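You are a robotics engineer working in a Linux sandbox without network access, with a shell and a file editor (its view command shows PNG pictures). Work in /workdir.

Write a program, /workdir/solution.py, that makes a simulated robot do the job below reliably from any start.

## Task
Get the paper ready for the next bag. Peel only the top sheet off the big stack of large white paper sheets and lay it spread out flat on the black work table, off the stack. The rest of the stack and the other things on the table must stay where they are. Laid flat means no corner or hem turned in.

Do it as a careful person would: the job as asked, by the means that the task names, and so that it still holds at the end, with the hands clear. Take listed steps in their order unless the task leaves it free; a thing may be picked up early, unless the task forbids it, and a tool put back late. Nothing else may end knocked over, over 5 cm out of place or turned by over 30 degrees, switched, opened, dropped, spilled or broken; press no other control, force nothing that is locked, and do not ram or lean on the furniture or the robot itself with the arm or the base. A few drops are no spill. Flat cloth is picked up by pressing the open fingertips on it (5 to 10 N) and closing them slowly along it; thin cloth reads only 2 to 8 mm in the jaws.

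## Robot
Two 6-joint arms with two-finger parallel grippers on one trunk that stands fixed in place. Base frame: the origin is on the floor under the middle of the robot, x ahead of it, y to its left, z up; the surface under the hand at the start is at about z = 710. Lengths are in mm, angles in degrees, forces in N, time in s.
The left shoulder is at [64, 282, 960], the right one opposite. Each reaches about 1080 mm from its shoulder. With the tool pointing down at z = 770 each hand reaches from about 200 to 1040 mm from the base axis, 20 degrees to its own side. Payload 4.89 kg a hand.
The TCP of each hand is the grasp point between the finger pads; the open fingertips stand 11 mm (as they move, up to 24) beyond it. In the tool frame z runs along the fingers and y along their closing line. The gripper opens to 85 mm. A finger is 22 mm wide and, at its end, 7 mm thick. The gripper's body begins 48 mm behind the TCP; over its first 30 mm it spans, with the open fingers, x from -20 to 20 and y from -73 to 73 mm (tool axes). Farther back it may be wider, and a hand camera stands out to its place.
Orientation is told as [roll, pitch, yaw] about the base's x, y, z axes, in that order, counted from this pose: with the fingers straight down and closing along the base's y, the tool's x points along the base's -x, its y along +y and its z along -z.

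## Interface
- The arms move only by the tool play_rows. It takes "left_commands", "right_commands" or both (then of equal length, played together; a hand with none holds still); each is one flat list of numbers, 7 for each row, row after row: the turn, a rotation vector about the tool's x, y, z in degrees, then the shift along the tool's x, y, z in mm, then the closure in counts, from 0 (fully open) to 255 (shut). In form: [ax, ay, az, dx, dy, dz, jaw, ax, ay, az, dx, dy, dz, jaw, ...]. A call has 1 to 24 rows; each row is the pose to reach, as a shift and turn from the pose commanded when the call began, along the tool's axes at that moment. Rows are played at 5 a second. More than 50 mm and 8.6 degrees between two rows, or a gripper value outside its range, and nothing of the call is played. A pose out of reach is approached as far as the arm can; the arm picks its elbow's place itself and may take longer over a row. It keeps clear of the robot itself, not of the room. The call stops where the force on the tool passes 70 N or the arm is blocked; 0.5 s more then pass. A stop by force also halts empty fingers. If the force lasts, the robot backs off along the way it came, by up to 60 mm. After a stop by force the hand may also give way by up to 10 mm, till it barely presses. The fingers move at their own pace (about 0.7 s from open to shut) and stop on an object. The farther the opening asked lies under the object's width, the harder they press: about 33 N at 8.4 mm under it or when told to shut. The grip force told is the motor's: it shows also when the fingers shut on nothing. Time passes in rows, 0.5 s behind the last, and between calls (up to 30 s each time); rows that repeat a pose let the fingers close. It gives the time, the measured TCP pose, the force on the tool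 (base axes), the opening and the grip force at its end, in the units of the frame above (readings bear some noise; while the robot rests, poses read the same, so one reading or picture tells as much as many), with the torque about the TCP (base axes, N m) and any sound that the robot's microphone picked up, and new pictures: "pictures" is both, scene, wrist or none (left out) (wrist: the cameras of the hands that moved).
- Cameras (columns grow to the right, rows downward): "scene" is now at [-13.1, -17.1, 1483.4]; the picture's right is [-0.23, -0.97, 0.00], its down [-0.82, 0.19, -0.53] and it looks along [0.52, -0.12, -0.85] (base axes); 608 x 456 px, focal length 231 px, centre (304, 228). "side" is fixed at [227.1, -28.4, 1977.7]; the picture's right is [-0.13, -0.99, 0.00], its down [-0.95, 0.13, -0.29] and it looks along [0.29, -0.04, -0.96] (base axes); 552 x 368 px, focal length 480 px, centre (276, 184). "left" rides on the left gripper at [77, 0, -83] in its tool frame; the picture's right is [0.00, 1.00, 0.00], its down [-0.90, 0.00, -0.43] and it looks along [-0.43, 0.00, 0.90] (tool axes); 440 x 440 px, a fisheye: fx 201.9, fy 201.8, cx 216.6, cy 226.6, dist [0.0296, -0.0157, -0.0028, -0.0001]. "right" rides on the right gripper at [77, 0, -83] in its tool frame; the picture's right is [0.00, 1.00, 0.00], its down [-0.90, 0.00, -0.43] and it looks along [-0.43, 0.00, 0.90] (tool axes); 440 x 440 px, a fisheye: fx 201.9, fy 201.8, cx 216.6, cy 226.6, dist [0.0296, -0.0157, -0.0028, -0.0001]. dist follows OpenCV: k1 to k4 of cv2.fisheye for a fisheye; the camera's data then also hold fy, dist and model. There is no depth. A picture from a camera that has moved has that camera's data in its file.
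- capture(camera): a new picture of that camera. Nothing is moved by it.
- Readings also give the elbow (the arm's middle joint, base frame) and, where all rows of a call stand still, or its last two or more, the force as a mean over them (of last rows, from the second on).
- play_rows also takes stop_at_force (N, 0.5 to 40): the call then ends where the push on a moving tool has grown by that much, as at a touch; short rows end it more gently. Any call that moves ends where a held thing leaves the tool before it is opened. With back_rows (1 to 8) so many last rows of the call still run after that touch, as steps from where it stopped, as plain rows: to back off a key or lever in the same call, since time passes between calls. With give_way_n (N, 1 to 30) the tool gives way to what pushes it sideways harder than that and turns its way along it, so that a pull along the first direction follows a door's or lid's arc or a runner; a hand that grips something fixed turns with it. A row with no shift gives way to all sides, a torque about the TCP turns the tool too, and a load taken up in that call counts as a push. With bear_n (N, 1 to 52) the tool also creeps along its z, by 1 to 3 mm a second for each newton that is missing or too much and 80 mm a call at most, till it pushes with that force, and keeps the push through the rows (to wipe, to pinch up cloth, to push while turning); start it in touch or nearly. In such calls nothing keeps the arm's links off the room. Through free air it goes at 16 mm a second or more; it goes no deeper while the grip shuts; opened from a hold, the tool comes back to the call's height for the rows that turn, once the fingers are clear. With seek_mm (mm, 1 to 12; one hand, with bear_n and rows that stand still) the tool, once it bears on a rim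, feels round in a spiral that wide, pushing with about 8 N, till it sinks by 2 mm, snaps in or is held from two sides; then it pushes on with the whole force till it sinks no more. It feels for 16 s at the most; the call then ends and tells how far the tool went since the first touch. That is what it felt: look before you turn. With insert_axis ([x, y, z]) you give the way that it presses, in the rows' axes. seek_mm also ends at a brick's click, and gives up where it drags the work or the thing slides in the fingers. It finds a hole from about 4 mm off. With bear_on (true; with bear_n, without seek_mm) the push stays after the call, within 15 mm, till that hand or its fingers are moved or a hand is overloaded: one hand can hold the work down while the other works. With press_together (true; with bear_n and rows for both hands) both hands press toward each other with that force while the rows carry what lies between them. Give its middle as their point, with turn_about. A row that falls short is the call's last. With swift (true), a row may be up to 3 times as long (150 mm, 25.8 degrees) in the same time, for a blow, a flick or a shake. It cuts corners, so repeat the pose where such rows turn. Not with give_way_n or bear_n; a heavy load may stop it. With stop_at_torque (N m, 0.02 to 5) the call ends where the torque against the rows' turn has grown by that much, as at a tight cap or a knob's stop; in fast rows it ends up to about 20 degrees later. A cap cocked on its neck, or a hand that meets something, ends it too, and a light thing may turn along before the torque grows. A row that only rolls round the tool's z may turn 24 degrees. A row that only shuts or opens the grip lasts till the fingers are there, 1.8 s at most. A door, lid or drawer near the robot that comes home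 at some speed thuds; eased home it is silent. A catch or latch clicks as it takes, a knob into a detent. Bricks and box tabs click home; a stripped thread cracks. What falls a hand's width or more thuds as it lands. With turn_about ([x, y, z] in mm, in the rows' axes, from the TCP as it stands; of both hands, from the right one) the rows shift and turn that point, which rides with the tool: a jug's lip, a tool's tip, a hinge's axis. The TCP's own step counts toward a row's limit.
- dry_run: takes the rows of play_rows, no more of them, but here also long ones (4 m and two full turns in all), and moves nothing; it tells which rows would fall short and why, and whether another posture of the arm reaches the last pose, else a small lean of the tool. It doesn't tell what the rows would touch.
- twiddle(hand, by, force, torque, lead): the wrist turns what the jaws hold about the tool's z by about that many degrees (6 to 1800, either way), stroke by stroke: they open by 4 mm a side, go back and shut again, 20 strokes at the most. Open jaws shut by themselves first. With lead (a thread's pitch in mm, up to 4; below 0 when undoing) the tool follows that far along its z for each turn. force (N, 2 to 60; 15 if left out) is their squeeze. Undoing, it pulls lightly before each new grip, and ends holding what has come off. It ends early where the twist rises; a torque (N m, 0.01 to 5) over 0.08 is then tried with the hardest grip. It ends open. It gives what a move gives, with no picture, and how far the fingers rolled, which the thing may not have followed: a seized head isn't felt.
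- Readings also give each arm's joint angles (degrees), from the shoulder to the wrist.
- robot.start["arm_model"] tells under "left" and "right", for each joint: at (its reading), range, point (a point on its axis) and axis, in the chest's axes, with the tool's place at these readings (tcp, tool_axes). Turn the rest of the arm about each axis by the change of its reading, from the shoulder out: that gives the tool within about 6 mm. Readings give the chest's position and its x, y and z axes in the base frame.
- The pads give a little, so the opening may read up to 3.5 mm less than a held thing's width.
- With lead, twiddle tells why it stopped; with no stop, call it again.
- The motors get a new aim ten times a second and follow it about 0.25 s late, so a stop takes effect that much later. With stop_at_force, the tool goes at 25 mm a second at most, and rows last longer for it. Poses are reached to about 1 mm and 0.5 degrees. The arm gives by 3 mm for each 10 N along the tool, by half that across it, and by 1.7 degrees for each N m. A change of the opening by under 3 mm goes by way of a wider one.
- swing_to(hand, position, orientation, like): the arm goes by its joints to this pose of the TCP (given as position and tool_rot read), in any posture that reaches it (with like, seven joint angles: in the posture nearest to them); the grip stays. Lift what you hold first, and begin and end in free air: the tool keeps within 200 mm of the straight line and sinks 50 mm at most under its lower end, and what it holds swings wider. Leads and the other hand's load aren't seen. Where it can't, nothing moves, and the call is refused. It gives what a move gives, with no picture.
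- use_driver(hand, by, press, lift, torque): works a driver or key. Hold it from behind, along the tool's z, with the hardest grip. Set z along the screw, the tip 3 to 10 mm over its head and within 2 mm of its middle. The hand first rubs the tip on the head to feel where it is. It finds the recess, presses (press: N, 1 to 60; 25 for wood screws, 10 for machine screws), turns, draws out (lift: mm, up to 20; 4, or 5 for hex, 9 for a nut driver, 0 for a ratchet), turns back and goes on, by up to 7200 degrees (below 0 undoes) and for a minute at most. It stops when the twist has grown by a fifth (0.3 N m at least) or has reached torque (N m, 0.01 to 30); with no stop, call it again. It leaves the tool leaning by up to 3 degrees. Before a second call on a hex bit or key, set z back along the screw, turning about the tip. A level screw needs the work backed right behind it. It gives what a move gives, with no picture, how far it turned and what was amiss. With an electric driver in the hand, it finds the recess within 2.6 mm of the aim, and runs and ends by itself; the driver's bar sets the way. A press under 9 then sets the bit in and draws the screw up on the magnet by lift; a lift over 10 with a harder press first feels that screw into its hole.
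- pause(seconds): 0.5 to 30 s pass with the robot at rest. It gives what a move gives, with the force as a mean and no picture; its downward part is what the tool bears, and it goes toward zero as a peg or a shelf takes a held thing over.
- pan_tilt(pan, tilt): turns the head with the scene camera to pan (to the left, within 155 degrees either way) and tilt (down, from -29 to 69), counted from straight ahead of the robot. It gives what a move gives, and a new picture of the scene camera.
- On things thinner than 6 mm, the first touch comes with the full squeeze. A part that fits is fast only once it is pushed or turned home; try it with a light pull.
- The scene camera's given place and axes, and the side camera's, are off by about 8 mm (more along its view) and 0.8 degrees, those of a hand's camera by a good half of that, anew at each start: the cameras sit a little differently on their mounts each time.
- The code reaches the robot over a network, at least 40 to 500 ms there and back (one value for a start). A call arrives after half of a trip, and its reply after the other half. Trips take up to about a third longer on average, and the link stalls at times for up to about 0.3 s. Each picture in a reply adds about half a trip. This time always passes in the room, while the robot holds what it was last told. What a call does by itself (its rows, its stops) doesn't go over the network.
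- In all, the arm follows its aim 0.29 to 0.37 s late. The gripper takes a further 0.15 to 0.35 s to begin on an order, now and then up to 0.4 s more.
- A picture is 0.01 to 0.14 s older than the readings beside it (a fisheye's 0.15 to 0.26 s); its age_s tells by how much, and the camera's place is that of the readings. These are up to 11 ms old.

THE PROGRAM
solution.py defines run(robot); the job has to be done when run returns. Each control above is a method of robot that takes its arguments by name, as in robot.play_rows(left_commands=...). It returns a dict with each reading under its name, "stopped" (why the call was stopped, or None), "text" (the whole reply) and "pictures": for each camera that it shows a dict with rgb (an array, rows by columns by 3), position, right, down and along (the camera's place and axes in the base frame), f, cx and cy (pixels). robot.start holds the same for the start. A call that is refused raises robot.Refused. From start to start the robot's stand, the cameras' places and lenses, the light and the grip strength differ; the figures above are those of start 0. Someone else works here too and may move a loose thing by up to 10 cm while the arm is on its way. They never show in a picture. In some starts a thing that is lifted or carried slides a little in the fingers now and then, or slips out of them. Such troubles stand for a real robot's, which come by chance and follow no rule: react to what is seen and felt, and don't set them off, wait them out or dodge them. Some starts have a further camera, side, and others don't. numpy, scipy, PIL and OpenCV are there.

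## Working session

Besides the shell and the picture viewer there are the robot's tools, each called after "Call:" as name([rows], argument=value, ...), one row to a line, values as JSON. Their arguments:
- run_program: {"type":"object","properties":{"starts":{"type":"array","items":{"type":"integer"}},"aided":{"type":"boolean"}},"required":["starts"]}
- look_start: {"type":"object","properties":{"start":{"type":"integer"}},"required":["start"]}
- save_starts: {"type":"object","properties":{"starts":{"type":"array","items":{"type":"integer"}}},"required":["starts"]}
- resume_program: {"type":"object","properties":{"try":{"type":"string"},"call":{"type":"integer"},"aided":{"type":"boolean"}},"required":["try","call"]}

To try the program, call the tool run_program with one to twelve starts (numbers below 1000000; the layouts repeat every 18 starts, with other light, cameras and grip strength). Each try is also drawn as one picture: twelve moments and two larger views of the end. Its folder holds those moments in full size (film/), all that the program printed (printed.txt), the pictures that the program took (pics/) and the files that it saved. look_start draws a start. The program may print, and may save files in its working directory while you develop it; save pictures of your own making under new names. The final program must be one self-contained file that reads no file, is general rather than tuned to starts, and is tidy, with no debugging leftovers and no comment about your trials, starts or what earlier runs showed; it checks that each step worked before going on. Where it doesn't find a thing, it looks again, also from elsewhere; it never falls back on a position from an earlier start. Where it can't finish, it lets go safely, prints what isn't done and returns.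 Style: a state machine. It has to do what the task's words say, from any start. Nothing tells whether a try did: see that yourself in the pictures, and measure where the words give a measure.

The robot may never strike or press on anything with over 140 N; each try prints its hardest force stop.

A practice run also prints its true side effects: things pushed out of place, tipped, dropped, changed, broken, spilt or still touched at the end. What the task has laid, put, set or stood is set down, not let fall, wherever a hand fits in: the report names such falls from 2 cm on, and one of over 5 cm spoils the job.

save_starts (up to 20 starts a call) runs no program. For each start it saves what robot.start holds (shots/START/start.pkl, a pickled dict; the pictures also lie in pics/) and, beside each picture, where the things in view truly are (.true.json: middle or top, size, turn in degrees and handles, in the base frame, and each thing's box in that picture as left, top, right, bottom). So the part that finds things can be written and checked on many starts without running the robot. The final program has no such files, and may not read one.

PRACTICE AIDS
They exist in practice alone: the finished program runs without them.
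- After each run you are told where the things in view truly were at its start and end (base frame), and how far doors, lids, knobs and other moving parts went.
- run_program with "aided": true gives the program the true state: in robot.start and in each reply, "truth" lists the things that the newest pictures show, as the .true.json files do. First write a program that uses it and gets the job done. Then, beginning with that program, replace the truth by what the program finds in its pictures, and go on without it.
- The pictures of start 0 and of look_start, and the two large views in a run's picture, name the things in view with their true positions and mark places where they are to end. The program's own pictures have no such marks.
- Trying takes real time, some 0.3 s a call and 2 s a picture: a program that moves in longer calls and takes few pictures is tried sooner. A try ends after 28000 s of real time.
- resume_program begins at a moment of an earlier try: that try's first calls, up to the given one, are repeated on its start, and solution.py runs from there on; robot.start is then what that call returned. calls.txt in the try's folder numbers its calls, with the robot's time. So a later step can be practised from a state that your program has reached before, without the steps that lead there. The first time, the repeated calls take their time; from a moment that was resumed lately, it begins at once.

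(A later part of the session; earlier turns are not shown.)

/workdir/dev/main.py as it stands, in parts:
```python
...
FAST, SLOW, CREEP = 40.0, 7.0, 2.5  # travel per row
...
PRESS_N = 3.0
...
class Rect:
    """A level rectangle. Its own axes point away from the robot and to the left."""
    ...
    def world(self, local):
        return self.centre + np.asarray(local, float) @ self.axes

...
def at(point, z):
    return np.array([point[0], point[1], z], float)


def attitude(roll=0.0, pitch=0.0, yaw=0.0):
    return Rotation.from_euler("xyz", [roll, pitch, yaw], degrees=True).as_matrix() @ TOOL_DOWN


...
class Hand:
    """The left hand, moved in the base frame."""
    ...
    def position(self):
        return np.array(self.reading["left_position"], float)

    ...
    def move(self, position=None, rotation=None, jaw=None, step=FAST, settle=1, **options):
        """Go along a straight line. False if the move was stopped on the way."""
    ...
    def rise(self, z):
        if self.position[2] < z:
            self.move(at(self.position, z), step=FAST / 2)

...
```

Call:
run_program(starts=[2040,3117,15203,27777,48611,90002,123456,250013,404040,567891,777002,999983])

```text
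start 2040: the program ran to its end; ended at 110 s after 44 calls; force stops 0; side effects: none; picture: runs/012_start2040/film.png
truly, at the start (base frame, mm): paper sheet middle [848.0, 258.0, 747.0]; black work table top [609.0, -100.0, 710.0], turned -90.0 degrees; unfinished paper bag middle [598.0, -235.0, 712.0]; clear plastic wrap middle [742.0, 261.0, 707.0]; yellow card former middle [598.0, -108.0, 711.0], turned 0.0 degrees; wad of paper middle [847.0, 257.0, 743.0], turned -85.0 degrees; wad of paper middle [841.0, 263.0, 737.0], turned -84.0 degrees; wad of paper middle [844.0, 257.0, 730.0], turned -85.0 degrees; wad of paper middle [839.0, 262.0, 723.0], turned -84.0 degrees; wrapped wad of paper middle [842.0, 244.0, 714.0], turned -85.0 degrees; paper bag middle [772.0, -498.0, 790.0]; clear paste tub middle [884.0, -188.0, 745.0], turned -88.0 degrees; bamboo paste brush middle [518.0, -535.0, 715.0], turned 88.0 degrees
truly, at the end (base frame, mm): paper sheet middle [415.0, 227.0, 710.0]; black work table top [609.0, -100.0, 710.0], turned -90.0 degrees; unfinished paper bag middle [598.0, -235.0, 712.0]; yellow card former middle [598.0, -108.0, 711.0], turned 0.0 degrees; paper bag middle [772.0, -498.0, 790.0]; clear paste tub middle [884.0, -188.0, 745.0], turned -88.0 degrees; bamboo paste brush middle [518.0, -535.0, 715.0], turned 88.0 degrees
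Done: the top sheet lies flat on the table, off the stack.

start 3117: the program ran to its end; ended at 117 s after 44 calls; force stops 0; side effects: none; picture: runs/012_start3117/film.png
truly, at the start (base frame, mm): paper sheet middle [848.0, 258.0, 747.0]; black work table top [609.0, -100.0, 710.0], turned -90.0 degrees; unfinished paper bag middle [598.0, -235.0, 712.0]; clear plastic wrap middle [742.0, 261.0, 707.0]; yellow card former middle [598.0, -108.0, 711.0], turned 0.0 degrees; wad of paper middle [841.0, 263.0, 737.0], turned -84.0 degrees; wad of paper middle [847.0, 257.0, 743.0], turned -85.0 degrees; wad of paper middle [844.0, 257.0, 730.0], turned -85.0 degrees; wad of paper middle [839.0, 262.0, 723.0], turned -84.0 degrees; wrapped wad of paper middle [842.0, 244.0, 714.0], turned -85.0 degrees; paper bag middle [772.0, -498.0, 790.0]; bamboo paste brush middle [518.0, -535.0, 715.0], turned 88.0 degrees; paper bag middle [828.0, -507.0, 786.0], turned 83.0 degrees; paper bag middle [817.0, -505.0, 769.0], turned 81.0 degrees; paper bag middle [808.0, -528.0, 793.0]; paper bag middle [825.0, -513.0, 780.0], turned 84.0 degrees
truly, at the end (base frame, mm): paper sheet middle [414.0, 230.0, 710.0]; black work table top [609.0, -100.0, 710.0], turned -90.0 degrees; unfinished paper bag middle [598.0, -235.0, 712.0]; yellow card former middle [598.0, -108.0, 711.0], turned 0.0 degrees; paper bag middle [772.0, -498.0, 790.0]; bamboo paste brush middle [518.0, -535.0, 715.0], turned 88.0 degrees; paper bag middle [828.0, -507.0, 786.0], turned 83.0 degrees; paper bag middle [817.0, -505.0, 769.0], turned 81.0 degrees; paper bag middle [808.0, -528.0, 793.0]; clear paste tub middle [884.0, -188.0, 745.0], turned -88.0 degrees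; paper bag middle [829.0, -512.0, 774.0], turned 83.0 degrees; paper bag middle [814.0, -527.0, 746.0], turned 86.0 degrees; paper bag middle [812.0, -530.0, 741.0], turned 85.0 degrees; paper bag middle [810.0, -529.0, 735.0], turned 84.0 degrees; paper bag middle [808.0, -532.0, 730.0], turned 84.0 degrees; paper bag middle [810.0, -544.0, 724.0], turned 87.0 degrees
Done: the top sheet lies flat on the table, off the stack.

start 15203: the program ran to its end; ended at 99 s after 44 calls; force stops 0; side effects: none; picture: runs/012_start15203/film.png
truly, at the start (base frame, mm): paper sheet middle [848.0, 208.0, 747.0]; black work table top [609.0, -150.0, 710.0], turned -90.0 degrees; clear plastic wrap middle [742.0, 211.0, 707.0]; unfinished paper bag middle [598.0, -285.0, 712.0]; wad of paper middle [841.0, 213.0, 737.0], turned -84.0 degrees; wad of paper middle [847.0, 207.0, 743.0], turned -85.0 degrees; yellow card former middle [598.0, -157.0, 711.0], turned 0.0 degrees; wad of paper middle [844.0, 207.0, 730.0], turned -85.0 degrees; wad of paper middle [839.0, 212.0, 723.0], turned -84.0 degrees; wrapped wad of paper middle [841.0, 194.0, 714.0], turned -85.0 degrees; paper bag middle [772.0, -548.0, 790.0]; bamboo paste brush middle [518.0, -585.0, 715.0], turned 88.0 degrees; paper bag middle [828.0, -557.0, 786.0], turned 83.0 degrees; paper bag middle [808.0, -578.0, 793.0]; paper bag middle [817.0, -555.0, 769.0], turned 81.0 degrees; paper bag middle [825.0, -563.0, 780.0], turned 84.0 degrees
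truly, at the end (base frame, mm): paper sheet middle [415.0, 180.0, 710.0]; black work table top [609.0, -150.0, 710.0], turned -90.0 degrees; unfinished paper bag middle [598.0, -285.0, 712.0]; yellow card former middle [598.0, -157.0, 711.0], turned 0.0 degrees; paper bag middle [772.0, -548.0, 790.0]; bamboo paste brush middle [518.0, -585.0, 715.0], turned 88.0 degrees; paper bag middle [828.0, -557.0, 786.0], turned 83.0 degrees; paper bag middle [808.0, -578.0, 793.0]; paper bag middle [817.0, -555.0, 769.0], turned 81.0 degrees; paper bag middle [829.0, -562.0, 774.0], turned 83.0 degrees
Done: the top sheet lies flat on the table, off the stack.

start 27777: the program ran to its end; ended at 106 s after 44 calls; force stops 0; side effects: none; picture: runs/012_start27777/film.png
truly, at the start (base frame, mm): paper sheet middle [848.0, 258.0, 747.0]; black work table top [609.0, -100.0, 710.0], turned -90.0 degrees; clear plastic wrap middle [742.0, 261.0, 707.0]; yellow card former middle [598.0, -108.0, 711.0], turned 0.0 degrees; unfinished paper bag middle [598.0, -235.0, 712.0]; wad of paper middle [847.0, 257.0, 743.0], turned -85.0 degrees; wad of paper middle [841.0, 263.0, 737.0], turned -84.0 degrees; wad of paper middle [844.0, 257.0, 730.0], turned -85.0 degrees; wad of paper middle [839.0, 262.0, 723.0], turned -84.0 degrees; wrapped wad of paper middle [842.0, 244.0, 714.0], turned -85.0 degrees
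truly, at the end (base frame, mm): paper sheet middle [414.0, 230.0, 710.0]; black work table top [609.0, -100.0, 710.0], turned -90.0 degrees; yellow card former middle [598.0, -108.0, 711.0], turned 0.0 degrees; unfinished paper bag middle [598.0, -235.0, 712.0]
Done: the top sheet lies flat on the table, off the stack.

start 48611: the program ran to its end; ended at 111 s after 44 calls; force stops 0; side effects: none; picture: runs/012_start48611/film.png
truly, at the start (base frame, mm): paper sheet middle [848.0, 208.0, 747.0]; black work table top [609.0, -150.0, 710.0], turned -90.0 degrees; unfinished paper bag middle [598.0, -285.0, 712.0]; yellow card former middle [598.0, -158.0, 711.0], turned 0.0 degrees; clear plastic wrap middle [742.0, 211.0, 707.0]; wad of paper middle [841.0, 213.0, 737.0], turned -84.0 degrees; wad of paper middle [847.0, 207.0, 743.0], turned -85.0 degrees; wad of paper middle [844.0, 207.0, 730.0], turned -85.0 degrees; wad of paper middle [839.0, 212.0, 723.0], turned -84.0 degrees; wrapped wad of paper middle [842.0, 194.0, 714.0], turned -85.0 degrees; paper bag middle [772.0, -548.0, 790.0]; bamboo paste brush middle [518.0, -585.0, 715.0], turned 88.0 degrees; clear paste tub middle [884.0, -238.0, 745.0], turned -88.0 degrees; paper bag middle [817.0, -555.0, 769.0], turned 81.0 degrees; paper bag middle [828.0, -557.0, 786.0], turned 83.0 degrees; paper bag middle [825.0, -563.0, 780.0], turned 84.0 degrees
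truly, at the end (base frame, mm): paper sheet middle [412.0, 181.0, 710.0]; black work table top [609.0, -150.0, 710.0], turned -90.0 degrees; unfinished paper bag middle [598.0, -285.0, 712.0]; yellow card former middle [598.0, -158.0, 711.0], turned 0.0 degrees; paper bag middle [772.0, -548.0, 790.0]; bamboo paste brush middle [518.0, -585.0, 715.0], turned 88.0 degrees; clear paste tub middle [884.0, -238.0, 745.0], turned -88.0 degrees; paper bag middle [817.0, -555.0, 769.0], turned 81.0 degrees; paper bag middle [828.0, -557.0, 786.0], turned 83.0 degrees; paper bag middle [808.0, -578.0, 793.0]
Done: the top sheet lies flat on the table, off the stack.

start 90002: the program ran to its end; ended at 117 s after 44 calls; force stops 0; side effects: none; picture: runs/012_start90002/film.png
truly, at the start (base frame, mm): paper sheet middle [848.0, 208.0, 747.0]; black work table top [609.0, -150.0, 710.0], turned -90.0 degrees; unfinished paper bag middle [598.0, -285.0, 712.0]; yellow card former middle [598.0, -158.0, 711.0], turned 0.0 degrees; clear plastic wrap middle [742.0, 211.0, 707.0]; paper bag middle [772.0, -548.0, 790.0]; wad of paper middle [847.0, 207.0, 743.0], turned -85.0 degrees; wad of paper middle [841.0, 213.0, 737.0], turned -84.0 degrees; wad of paper middle [844.0, 207.0, 730.0], turned -85.0 degrees
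truly, at the end (base frame, mm): paper sheet middle [413.0, 178.0, 710.0]; black work table top [609.0, -150.0, 710.0], turned -90.0 degrees; unfinished paper bag middle [598.0, -285.0, 712.0]; yellow card former middle [598.0, -158.0, 711.0], turned 0.0 degrees; paper bag middle [772.0, -548.0, 790.0]
Done: the top sheet lies flat on the table, off the stack.

start 123456: the program ran to its end; ended at 99 s after 44 calls; force stops 0; side effects: none; picture: runs/012_start123456/film.png
truly, at the start (base frame, mm): paper sheet middle [898.0, 158.0, 747.0]; black work table top [659.0, -200.0, 710.0], turned -90.0 degrees; unfinished paper bag middle [648.0, -335.0, 712.0]; yellow card former middle [648.0, -207.0, 711.0], turned 0.0 degrees; clear plastic wrap middle [792.0, 161.0, 707.0]; bamboo paste brush middle [568.0, -635.0, 715.0], turned 88.0 degrees; paper bag middle [822.0, -598.0, 790.0]; paper bag middle [867.0, -605.0, 769.0], turned 81.0 degrees; wad of paper middle [891.0, 163.0, 737.0], turned -84.0 degrees; paper bag middle [878.0, -607.0, 786.0], turned 83.0 degrees; paper bag middle [858.0, -628.0, 793.0]; wad of paper middle [897.0, 157.0, 743.0], turned -85.0 degrees; paper bag middle [875.0, -613.0, 780.0], turned 84.0 degrees; wad of paper middle [894.0, 157.0, 730.0], turned -85.0 degrees; paper bag middle [865.0, -615.0, 763.0], turned 83.0 degrees; wad of paper middle [889.0, 162.0, 723.0], turned -84.0 degrees
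truly, at the end (base frame, mm): paper sheet middle [463.0, 128.0, 710.0]; black work table top [659.0, -200.0, 710.0], turned -90.0 degrees; unfinished paper bag middle [648.0, -335.0, 712.0]; yellow card former middle [648.0, -207.0, 711.0], turned 0.0 degrees; bamboo paste brush middle [568.0, -635.0, 715.0], turned 88.0 degrees; paper bag middle [822.0, -598.0, 790.0]; paper bag middle [867.0, -605.0, 769.0], turned 81.0 degrees; paper bag middle [878.0, -607.0, 786.0], turned 83.0 degrees; paper bag middle [858.0, -628.0, 793.0]; paper bag middle [879.0, -612.0, 774.0], turned 83.0 degrees; paper bag middle [864.0, -627.0, 746.0], turned 86.0 degrees; clear paste tub middle [934.0, -288.0, 745.0], turned -88.0 degrees; paper bag middle [862.0, -630.0, 741.0], turned 85.0 degrees; paper bag middle [860.0, -629.0, 735.0], turned 84.0 degrees; paper bag middle [858.0, -632.0, 730.0], turned 84.0 degrees
Done: the top sheet lies flat on the table, off the stack.

start 250013: the program ran to its end; ended at 97 s after 44 calls; force stops 1, the hardest at 70 N; side effects: none; picture: runs/012_start250013/film.png
truly, at the start (base frame, mm): paper sheet middle [848.0, 208.0, 747.0]; black work table top [609.0, -150.0, 710.0], turned -90.0 degrees; unfinished paper bag middle [598.0, -285.0, 712.0]; yellow card former middle [598.0, -158.0, 711.0], turned 0.0 degrees; clear plastic wrap middle [742.0, 211.0, 707.0]; wad of paper middle [841.0, 213.0, 737.0], turned -84.0 degrees; wad of paper middle [847.0, 207.0, 743.0], turned -85.0 degrees; wad of paper middle [844.0, 207.0, 730.0], turned -85.0 degrees; wad of paper middle [839.0, 212.0, 723.0], turned -84.0 degrees; wrapped wad of paper middle [842.0, 194.0, 714.0], turned -85.0 degrees; clear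 paste tub middle [884.0, -238.0, 745.0], turned -88.0 degrees; paper bag middle [772.0, -548.0, 790.0]; paper bag middle [828.0, -557.0, 786.0], turned 83.0 degrees; paper bag middle [817.0, -555.0, 769.0], turned 81.0 degrees; paper bag middle [825.0, -563.0, 780.0], turned 84.0 degrees; paper bag middle [808.0, -578.0, 793.0]
truly, at the end (base frame, mm): paper sheet middle [412.0, 179.0, 710.0]; black work table top [609.0, -150.0, 710.0], turned -90.0 degrees; unfinished paper bag middle [598.0, -285.0, 712.0]; yellow card former middle [598.0, -158.0, 711.0], turned 0.0 degrees; clear paste tub middle [884.0, -238.0, 745.0], turned -88.0 degrees; paper bag middle [772.0, -548.0, 790.0]; paper bag middle [828.0, -557.0, 786.0], turned 83.0 degrees; paper bag middle [817.0, -555.0, 769.0], turned 81.0 degrees; paper bag middle [808.0, -578.0, 793.0]; paper bag middle [829.0, -562.0, 774.0], turned 83.0 degrees
Done: the top sheet lies flat on the table, off the stack.

start 404040: the program ran to its end; ended at 99 s after 44 calls; force stops 0; side effects: none; picture: runs/012_start404040/film.png
truly, at the start (base frame, mm): paper sheet middle [898.0, 158.0, 747.0]; black work table top [659.0, -200.0, 710.0], turned -90.0 degrees; unfinished paper bag middle [648.0, -335.0, 712.0]; paper bag middle [822.0, -598.0, 790.0]; paper bag middle [858.0, -628.0, 793.0]; paper bag middle [878.0, -607.0, 786.0], turned 83.0 degrees; paper bag middle [867.0, -605.0, 769.0], turned 81.0 degrees; clear plastic wrap middle [792.0, 161.0, 707.0]; paper bag middle [875.0, -613.0, 780.0], turned 84.0 degrees; paper bag middle [865.0, -615.0, 763.0], turned 83.0 degrees; bamboo paste brush middle [568.0, -635.0, 715.0], turned 88.0 degrees; paper bag middle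 [879.0, -612.0, 774.0], turned 83.0 degrees; paper bag middle [870.0, -617.0, 758.0], turned 82.0 degrees; paper bag middle [864.0, -627.0, 746.0], turned 86.0 degrees; paper bag middle [871.0, -629.0, 752.0], turned 86.0 degrees; paper bag middle [862.0, -630.0, 741.0], turned 85.0 degrees
truly, at the end (base frame, mm): paper sheet middle [460.0, 131.0, 710.0]; black work table top [659.0, -200.0, 710.0], turned -90.0 degrees; unfinished paper bag middle [648.0, -335.0, 712.0]; paper bag middle [822.0, -598.0, 790.0]; paper bag middle [858.0, -628.0, 793.0]; paper bag middle [878.0, -607.0, 786.0], turned 83.0 degrees; paper bag middle [867.0, -605.0, 769.0], turned 81.0 degrees; bamboo paste brush middle [568.0, -635.0, 715.0], turned 88.0 degrees; paper bag middle [879.0, -612.0, 774.0], turned 83.0 degrees; paper bag middle [864.0, -627.0, 746.0], turned 86.0 degrees; paper bag middle [862.0, -630.0, 741.0], turned 85.0 degrees; paper bag middle [860.0, -629.0, 735.0], turned 84.0 degrees; paper bag middle [858.0, -632.0, 730.0], turned 84.0 degrees; yellow card former middle [648.0, -208.0, 711.0], turned 0.0 degrees; paper bag middle [860.0, -644.0, 724.0], turned 87.0 degrees; paper bag middle [853.0, -647.0, 718.0], turned 86.0 degrees
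Done: the top sheet lies flat on the table, off the stack.

start 567891: the program ran to its end; ended at 108 s after 44 calls; force stops 0; side effects: none; picture: runs/012_start567891/film.png
truly, at the start (base frame, mm): paper sheet middle [848.0, 258.0, 747.0]; black work table top [609.0, -100.0, 710.0], turned -90.0 degrees; unfinished paper bag middle [598.0, -235.0, 712.0]; paper bag middle [772.0, -498.0, 790.0]; yellow card former middle [598.0, -108.0, 711.0], turned 0.0 degrees; clear plastic wrap middle [742.0, 261.0, 707.0]; paper bag middle [828.0, -507.0, 786.0], turned 83.0 degrees; paper bag middle [808.0, -528.0, 793.0]; paper bag middle [817.0, -505.0, 769.0], turned 81.0 degrees; paper bag middle [825.0, -513.0, 780.0], turned 84.0 degrees; paper bag middle [829.0, -512.0, 774.0], turned 83.0 degrees; paper bag middle [815.0, -515.0, 763.0], turned 83.0 degrees; wad of paper middle [847.0, 257.0, 743.0], turned -85.0 degrees; paper bag middle [820.0, -517.0, 758.0], turned 82.0 degrees; wad of paper middle [841.0, 263.0, 737.0], turned -84.0 degrees; clear paste tub middle [884.0, -188.0, 745.0], turned -88.0 degrees
truly, at the end (base frame, mm): paper sheet middle [409.0, 228.0, 710.0]; black work table top [609.0, -100.0, 710.0], turned -90.0 degrees; unfinished paper bag middle [598.0, -235.0, 712.0]; paper bag middle [772.0, -498.0, 790.0]; yellow card former middle [598.0, -108.0, 711.0], turned 0.0 degrees; paper bag middle [828.0, -507.0, 786.0], turned 83.0 degrees; paper bag middle [808.0, -528.0, 793.0]; paper bag middle [817.0, -505.0, 769.0], turned 81.0 degrees; paper bag middle [829.0, -512.0, 774.0], turned 83.0 degrees; clear paste tub middle [884.0, -188.0, 745.0], turned -88.0 degrees; paper bag middle [814.0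, -527.0, 746.0], turned 86.0 degrees; paper bag middle [821.0, -529.0, 752.0], turned 86.0 degrees; bamboo paste brush middle [518.0, -535.0, 715.0], turned 88.0 degrees; paper bag middle [812.0, -530.0, 741.0], turned 85.0 degrees; paper bag middle [810.0, -529.0, 735.0], turned 84.0 degrees; paper bag middle [808.0, -532.0, 730.0], turned 84.0 degrees
Done: the top sheet lies flat on the table, off the stack.

start 777002: the program ran to its end; ended at 109 s after 44 calls; force stops 0; side effects: none; picture: runs/012_start777002/film.png
truly, at the start (base frame, mm): paper sheet middle [848.0, 208.0, 747.0]; black work table top [609.0, -150.0, 710.0], turned -90.0 degrees; clear plastic wrap middle [742.0, 211.0, 707.0]; unfinished paper bag middle [598.0, -285.0, 712.0]; wad of paper middle [847.0, 207.0, 743.0], turned -85.0 degrees; wad of paper middle [841.0, 213.0, 737.0], turned -84.0 degrees; wad of paper middle [844.0, 207.0, 730.0], turned -85.0 degrees; wad of paper middle [839.0, 212.0, 723.0], turned -84.0 degrees; wrapped wad of paper middle [842.0, 194.0, 714.0], turned -85.0 degrees; paper bag middle [772.0, -548.0, 790.0]; yellow card former middle [598.0, -158.0, 711.0], turned 0.0 degrees; paper bag middle [828.0, -557.0, 786.0], turned 83.0 degrees; paper bag middle [808.0, -578.0, 793.0]; paper bag middle [817.0, -555.0, 769.0], turned 81.0 degrees; paper bag middle [825.0, -563.0, 780.0], turned 84.0 degrees; paper bag middle [829.0, -562.0, 774.0], turned 83.0 degrees
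truly, at the end (base frame, mm): paper sheet middle [413.0, 181.0, 710.0]; black work table top [609.0, -150.0, 710.0], turned -90.0 degrees; unfinished paper bag middle [598.0, -285.0, 712.0]; paper bag middle [772.0, -548.0, 790.0]; yellow card former middle [598.0, -158.0, 711.0], turned 0.0 degrees; paper bag middle [828.0, -557.0, 786.0], turned 83.0 degrees; paper bag middle [808.0, -578.0, 793.0]; paper bag middle [817.0, -555.0, 769.0], turned 81.0 degrees; paper bag middle [829.0, -562.0, 774.0], turned 83.0 degrees; clear paste tub middle [884.0, -238.0, 745.0], turned -88.0 degrees; paper bag middle [814.0, -577.0, 746.0], turned 86.0 degrees; paper bag middle [812.0, -580.0, 741.0], turned 85.0 degrees; paper bag middle [810.0, -579.0, 735.0], turned 84.0 degrees; bamboo paste brush middle [518.0, -585.0, 715.0], turned 88.0 degrees; paper bag middle [808.0, -582.0, 730.0], turned 84.0 degrees; paper bag middle [810.0, -594.0, 724.0], turned 87.0 degrees
Done: the top sheet lies flat on the table, off the stack.

start 999983: the program ran to its end; ended at 101 s after 44 calls; force stops 0; side effects: none; picture: runs/012_start999983/film.png
truly, at the start (base frame, mm): paper sheet middle [848.0, 208.0, 747.0]; black work table top [609.0, -150.0, 710.0], turned -90.0 degrees; unfinished paper bag middle [598.0, -285.0, 712.0]; clear plastic wrap middle [742.0, 211.0, 707.0]; wad of paper middle [847.0, 207.0, 743.0], turned -85.0 degrees; wad of paper middle [841.0, 213.0, 737.0], turned -84.0 degrees; wad of paper middle [844.0, 207.0, 730.0], turned -85.0 degrees; yellow card former middle [598.0, -158.0, 711.0], turned 0.0 degrees; wad of paper middle [839.0, 212.0, 723.0], turned -84.0 degrees; wrapped wad of paper middle [842.0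, 194.0, 714.0], turned -85.0 degrees; paper bag middle [772.0, -548.0, 790.0]; clear paste tub middle [884.0, -238.0, 745.0], turned -88.0 degrees; paper bag middle [828.0, -557.0, 786.0], turned 83.0 degrees; paper bag middle [817.0, -555.0, 769.0], turned 81.0 degrees; paper bag middle [825.0, -563.0, 780.0], turned 84.0 degrees; paper bag middle [808.0, -578.0, 793.0]
truly, at the end (base frame, mm): paper sheet middle [413.0, 180.0, 710.0]; black work table top [609.0, -150.0, 710.0], turned -90.0 degrees; unfinished paper bag middle [598.0, -285.0, 712.0]; yellow card former middle [598.0, -158.0, 711.0], turned 0.0 degrees; paper bag middle [772.0, -548.0, 790.0]; clear paste tub middle [884.0, -238.0, 745.0], turned -88.0 degrees; paper bag middle [828.0, -557.0, 786.0], turned 83.0 degrees; paper bag middle [817.0, -555.0, 769.0], turned 81.0 degrees; paper bag middle [808.0, -578.0, 793.0]; paper bag middle [815.0, -565.0, 763.0], turned 83.0 degrees; paper bag middle [829.0, -562.0, 774.0], turned 83.0 degrees; bamboo paste brush middle [518.0, -585.0, 715.0], turned 88.0 degrees; paper bag middle [814.0, -577.0, 746.0], turned 86.0 degrees; paper bag middle [812.0, -580.0, 741.0], turned 85.0 degrees; paper bag middle [810.0, -579.0, 735.0], turned 84.0 degrees; paper bag middle [808.0, -582.0, 730.0], turned 84.0 degrees
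Done: the top sheet lies flat on the table, off the stack.
```

```bash
cd /workdir && python3 - <<'EOF'
import glob,numpy as np
def load(d): 
    L=[l.split() for l in open(d+'/calls.txt')]; t=np.array([float(l[1]) for l in L]); return np.diff(np.r_[0,t]),[l[3:] for l in L]
D={d:load(d) for d in sorted(glob.glob('runs/012_*')+glob.glob('runs/010_*'))}
A=np.array([v[0] for v in D.values()]); A=A-A[:,[3,6,13,18,21]].mean(1,keepdims=True)*0
me,n=D['runs/012_start250013']
med=np.median(A,0)
for i in range(44): print(i+1,n[i],round(me[i],1),round(med[i],1),round(A[:,i].min(),1),round(A[:,i].max(),1), round(me[i]-med[i],1))
EOF
```

```text
1 ['play_rows'] 2.7 2.5 2.2 2.8 0.2
2 ['play_rows'] 3.1 3.1 2.8 3.5 0.0
3 ['capture'] 0.1 0.2 0.1 0.5 -0.1
4 ['play_rows'] 4.0 4.1 3.9 4.7 -0.1
5 ['play_rows'] 1.5 1.7 1.5 2.0 -0.2
6 ['play_rows'] 3.6 3.6 3.3 4.0 0.0
7 ['play_rows'] 1.7 1.8 1.7 2.2 -0.1
8 ['play_rows'] 2.2 2.5 2.2 2.7 -0.3
9 ['play_rows'] 2.5 2.6 2.4 3.0 -0.1
10 ['capture'] 0.1 0.2 0.1 0.5 -0.1
11 ['play_rows'] 3.4 3.4 3.1 3.8 -0.0
12 ['play_rows'] 1.5 1.7 1.5 2.0 -0.2
13 ['play_rows'] 4.6 4.7 4.5 5.0 -0.1
14 ['play_rows'] 1.7 1.8 1.7 2.1 -0.1
15 ['play_rows'] 0.9 2.2 0.9 2.5 -1.3
16 ['play_rows'] 2.8 2.6 2.5 2.9 0.1
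17 ['capture'] 0.1 0.2 0.0 0.5 -0.1
18 ['play_rows'] 2.0 2.1 2.0 2.6 -0.1
19 ['play_rows'] 1.5 1.7 1.5 1.9 -0.2
20 ['play_rows'] 2.7 2.8 2.5 3.2 -0.1
21 ['play_rows'] 1.7 1.8 1.7 2.1 -0.1
22 ['play_rows'] 3.3 3.4 3.2 3.7 -0.1
23 ['play_rows'] 1.4 1.6 1.4 2.0 -0.2
24 ['play_rows'] 2.5 2.6 2.5 3.0 -0.1
25 ['capture'] 0.1 0.2 0.0 0.5 -0.1
26 ['play_rows'] 3.4 3.6 3.3 4.0 -0.2
27 ['capture'] 0.0 0.2 0.0 0.5 -0.2
28 ['play_rows'] 2.0 2.3 2.0 2.7 -0.3
29 ['play_rows'] 3.1 3.2 3.0 3.5 -0.1
30 ['play_rows'] 2.3 2.5 2.3 3.3 -0.2
31 ['play_rows'] 2.1 2.2 2.0 3.1 -0.1
32 ['play_rows'] 4.8 5.0 4.7 5.3 -0.1
33 ['play_rows'] 4.7 4.9 4.6 5.3 -0.2
34 ['play_rows'] 4.9 5.0 4.9 5.3 -0.1
35 ['play_rows'] 3.6 3.9 3.6 4.2 -0.3
36 ['play_rows'] 1.7 1.9 1.6 2.4 -0.1
37 ['play_rows'] 2.7 2.8 2.7 3.1 -0.1
38 ['play_rows'] 2.2 2.4 2.2 2.8 -0.2
39 ['play_rows'] 3.1 3.2 3.1 3.5 -0.1
40 ['capture'] 0.1 0.2 0.0 0.4 -0.1
41 ['play_rows'] 1.6 1.8 1.6 2.2 -0.2
42 ['capture'] 0.1 0.2 0.1 0.6 -0.1
43 ['play_rows'] 3.0 3.2 2.7 3.6 -0.2
44 ['capture'] 0.1 0.2 0.0 0.4 -0.1
```

View /workdir/runs/012_start250013/film.png

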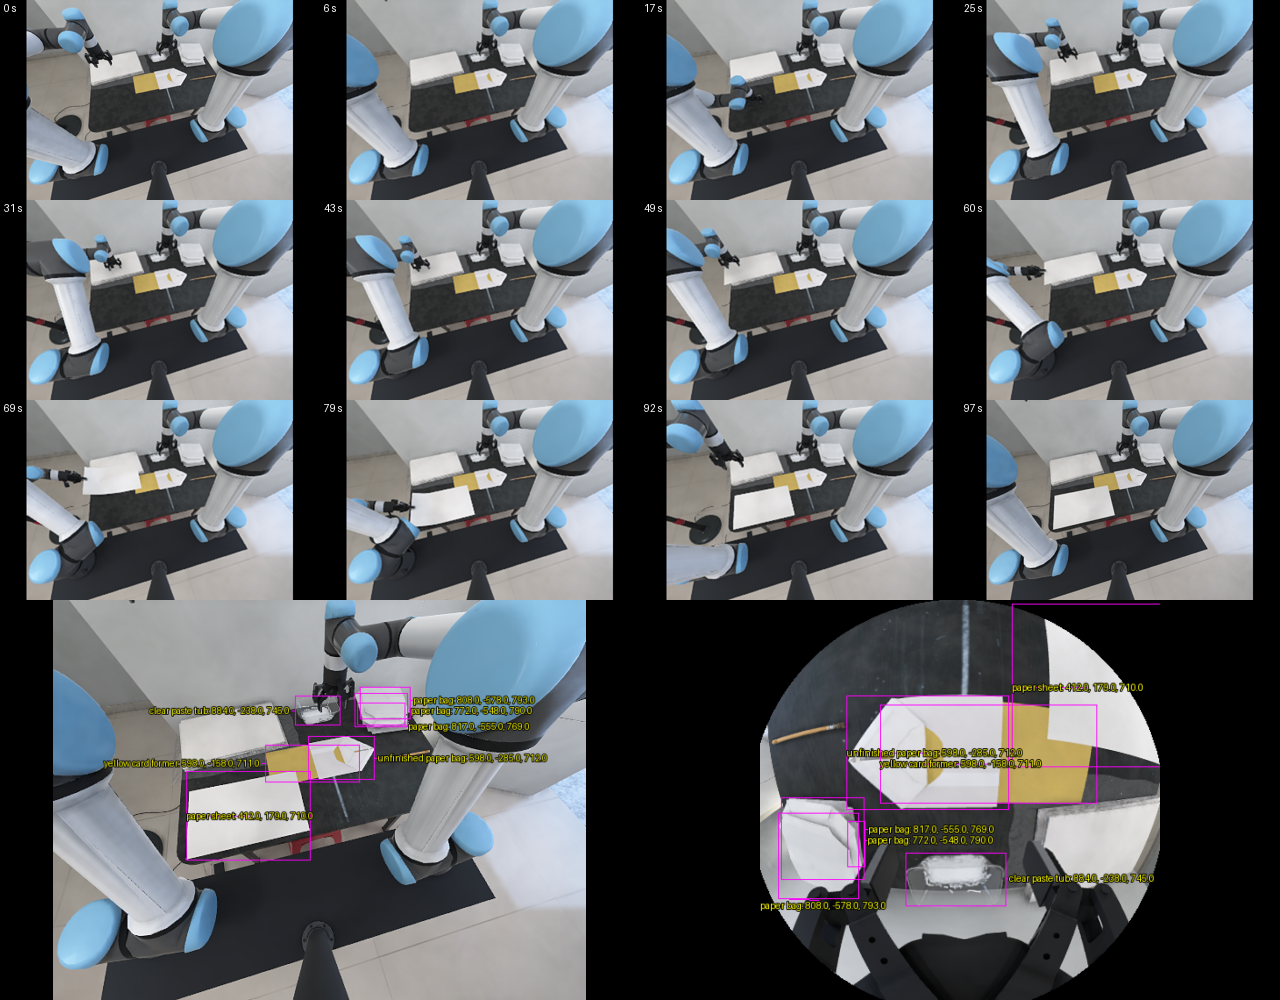

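```bash
cd /workdir && cat > dev/r2.py <<'EOF'

def run(robot):
    h=Hand(robot)
    def show(tag): 
        r=h.reading; print(tag,r['clock'],r['left_position'],r['left_contact_force'],r.get('left_mean force'),r['left_moment'],r['left_grip_width'],r['stopped'])
    show('start')
    p=h.position; R=h.rotation
    h.rise(860); show('rise')
    rng=np.random.default_rng(0); n=0
    for i in range(40):
        q=p+np.r_[rng.uniform(-25,25,2),0]
        h.move(q+[0,0,8],R,step=20)
        h.move(q+[0,0,-8],R,step=CREEP,stop_at_force=PRESS_N); a=h.reading
        ok=h.move(settle=4,bear_n=PRESS_N); b=h.reading
        if not ok: show('bear')
        if not h.move(at(h.position,h.position[2]+39),step=20):
            print(i,a['text'],b['text'],h.reading['text']); n+=1
    print('events',n)
    h.rise(900)
EOF
cat dev/main.py dev/r2.py > solution.py
```

```text
(no output)
```

Call:
resume_program(try="012_start250013", call=14)

```text
start 250013: the program ran to its end; ended at 277 s after 162 calls; force stops 0; side effects: none; picture: runs/013_start250013/film.png
truly, at the start (base frame, mm): paper sheet middle [848.0, 208.0, 747.0]; black work table top [609.0, -150.0, 710.0], turned -90.0 degrees; unfinished paper bag middle [598.0, -285.0, 712.0]; yellow card former middle [598.0, -158.0, 711.0], turned 0.0 degrees; clear plastic wrap middle [742.0, 211.0, 707.0]; wad of paper middle [841.0, 213.0, 737.0], turned -84.0 degrees; wad of paper middle [847.0, 207.0, 743.0], turned -85.0 degrees; wad of paper middle [844.0, 207.0, 730.0], turned -85.0 degrees; wad of paper middle [839.0, 212.0, 723.0], turned -84.0 degrees; wrapped wad of paper middle [842.0, 194.0, 714.0], turned -85.0 degrees; clear paste tub middle [884.0, -238.0, 745.0], turned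 -88.0 degrees; paper bag middle [772.0, -548.0, 790.0]; paper bag middle [828.0, -557.0, 786.0], turned 83.0 degrees; paper bag middle [817.0, -555.0, 769.0], turned 81.0 degrees; paper bag middle [825.0, -563.0, 780.0], turned 84.0 degrees; paper bag middle [808.0, -578.0, 793.0]
truly, at the end (base frame, mm): paper sheet middle [844.0, 209.0, 746.0]; black work table top [609.0, -150.0, 710.0], turned -90.0 degrees; wad of paper middle [848.0, 207.0, 743.0], turned -85.0 degrees; wad of paper middle [842.0, 213.0, 737.0], turned -84.0 degrees; wad of paper middle [844.0, 207.0, 730.0], turned -85.0 degrees; wad of paper middle [839.0, 212.0, 723.0], turned -84.0 degrees; wrapped wad of paper middle [842.0, 194.0, 714.0], turned -85.0 degrees; clear plastic wrap middle [742.0, 211.0, 707.0]; unfinished paper bag middle [598.0, -285.0, 712.0]; yellow card former middle [598.0, -158.0, 711.0], turned 0.0 degrees; clear paste tub middle [884.0, -238.0, 745.0], turned -88.0 degrees; paper bag middle [772.0, -548.0, 790.0]; paper bag middle [828.0, -557.0, 786.0], turned 83.0 degrees; paper bag middle [817.0, -555.0, 769.0], turned 81.0 degrees; paper bag middle [825.0, -563.0, 780.0], turned 84.0 degrees; paper bag middle [808.0, -578.0, 793.0]
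start 32.5 [795.2, 209.9, 757.5] [-0.5, 0.3, 3.5] [-0.72, 0.58, 3.13] [-0.05, 0.0, -0.04] 85.3 None
rise 34.6 [794.8, 211.8, 859.8] [0.7, 0.4, -0.1] None [-0.01, -0.04, 0.0] 85.3 None
events 0
```

```bash
cd /workdir && cat > dev/r3.py <<'EOF'

def run(robot):
    h=Hand(robot); L=open('log.txt','w')
    t=[t for t in robot.start['truth'] if t['name']=='paper sheet'][0]
    st=Rect(np.array(t['corners']).mean(0)[:2],5.0,np.array([149.,234.]))
    R=attitude(yaw=5); rng=np.random.default_rng(int(robot.start['left_position'][0])); n=Counter()
    def s(r): return f"{r['clock']} {r['left_position']} F{r['left_contact_force']} M{r['left_moment']} {r['stopped']}"
    h.move(at(st.world([-50,0]),830),R)
    for i in range(100):
        q=st.world([rng.uniform(-80,-20),rng.uniform(-20,120)]); rec=[]
        h.move(at(q,768),R); rec.append(h.reading)
        h.move(at(q,748),R,step=CREEP,stop_at_force=PRESS_N); rec.append(h.reading)
        v=i%3
        if v<2: h.move(settle=4,bear_n=PRESS_N); rec.append(h.reading)
        h.move(at(h.position,h.position[2]+39),step=20,settle=0); rec.append(h.reading)
        bad=any('limit' in str(r['stopped']) for r in rec)
        print(i,v,bad,*[s(r) for r in rec[1:]],sep=' | ',file=L,flush=True)
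        if bad:
            n[v<2]+=1
            for r in rec: print(r['text'],file=L,flush=True)
    print('events',dict(n))
    h.rise(900)
EOF
cat dev/main.py dev/r3.py > solution.py
```

```text
(no output)
```

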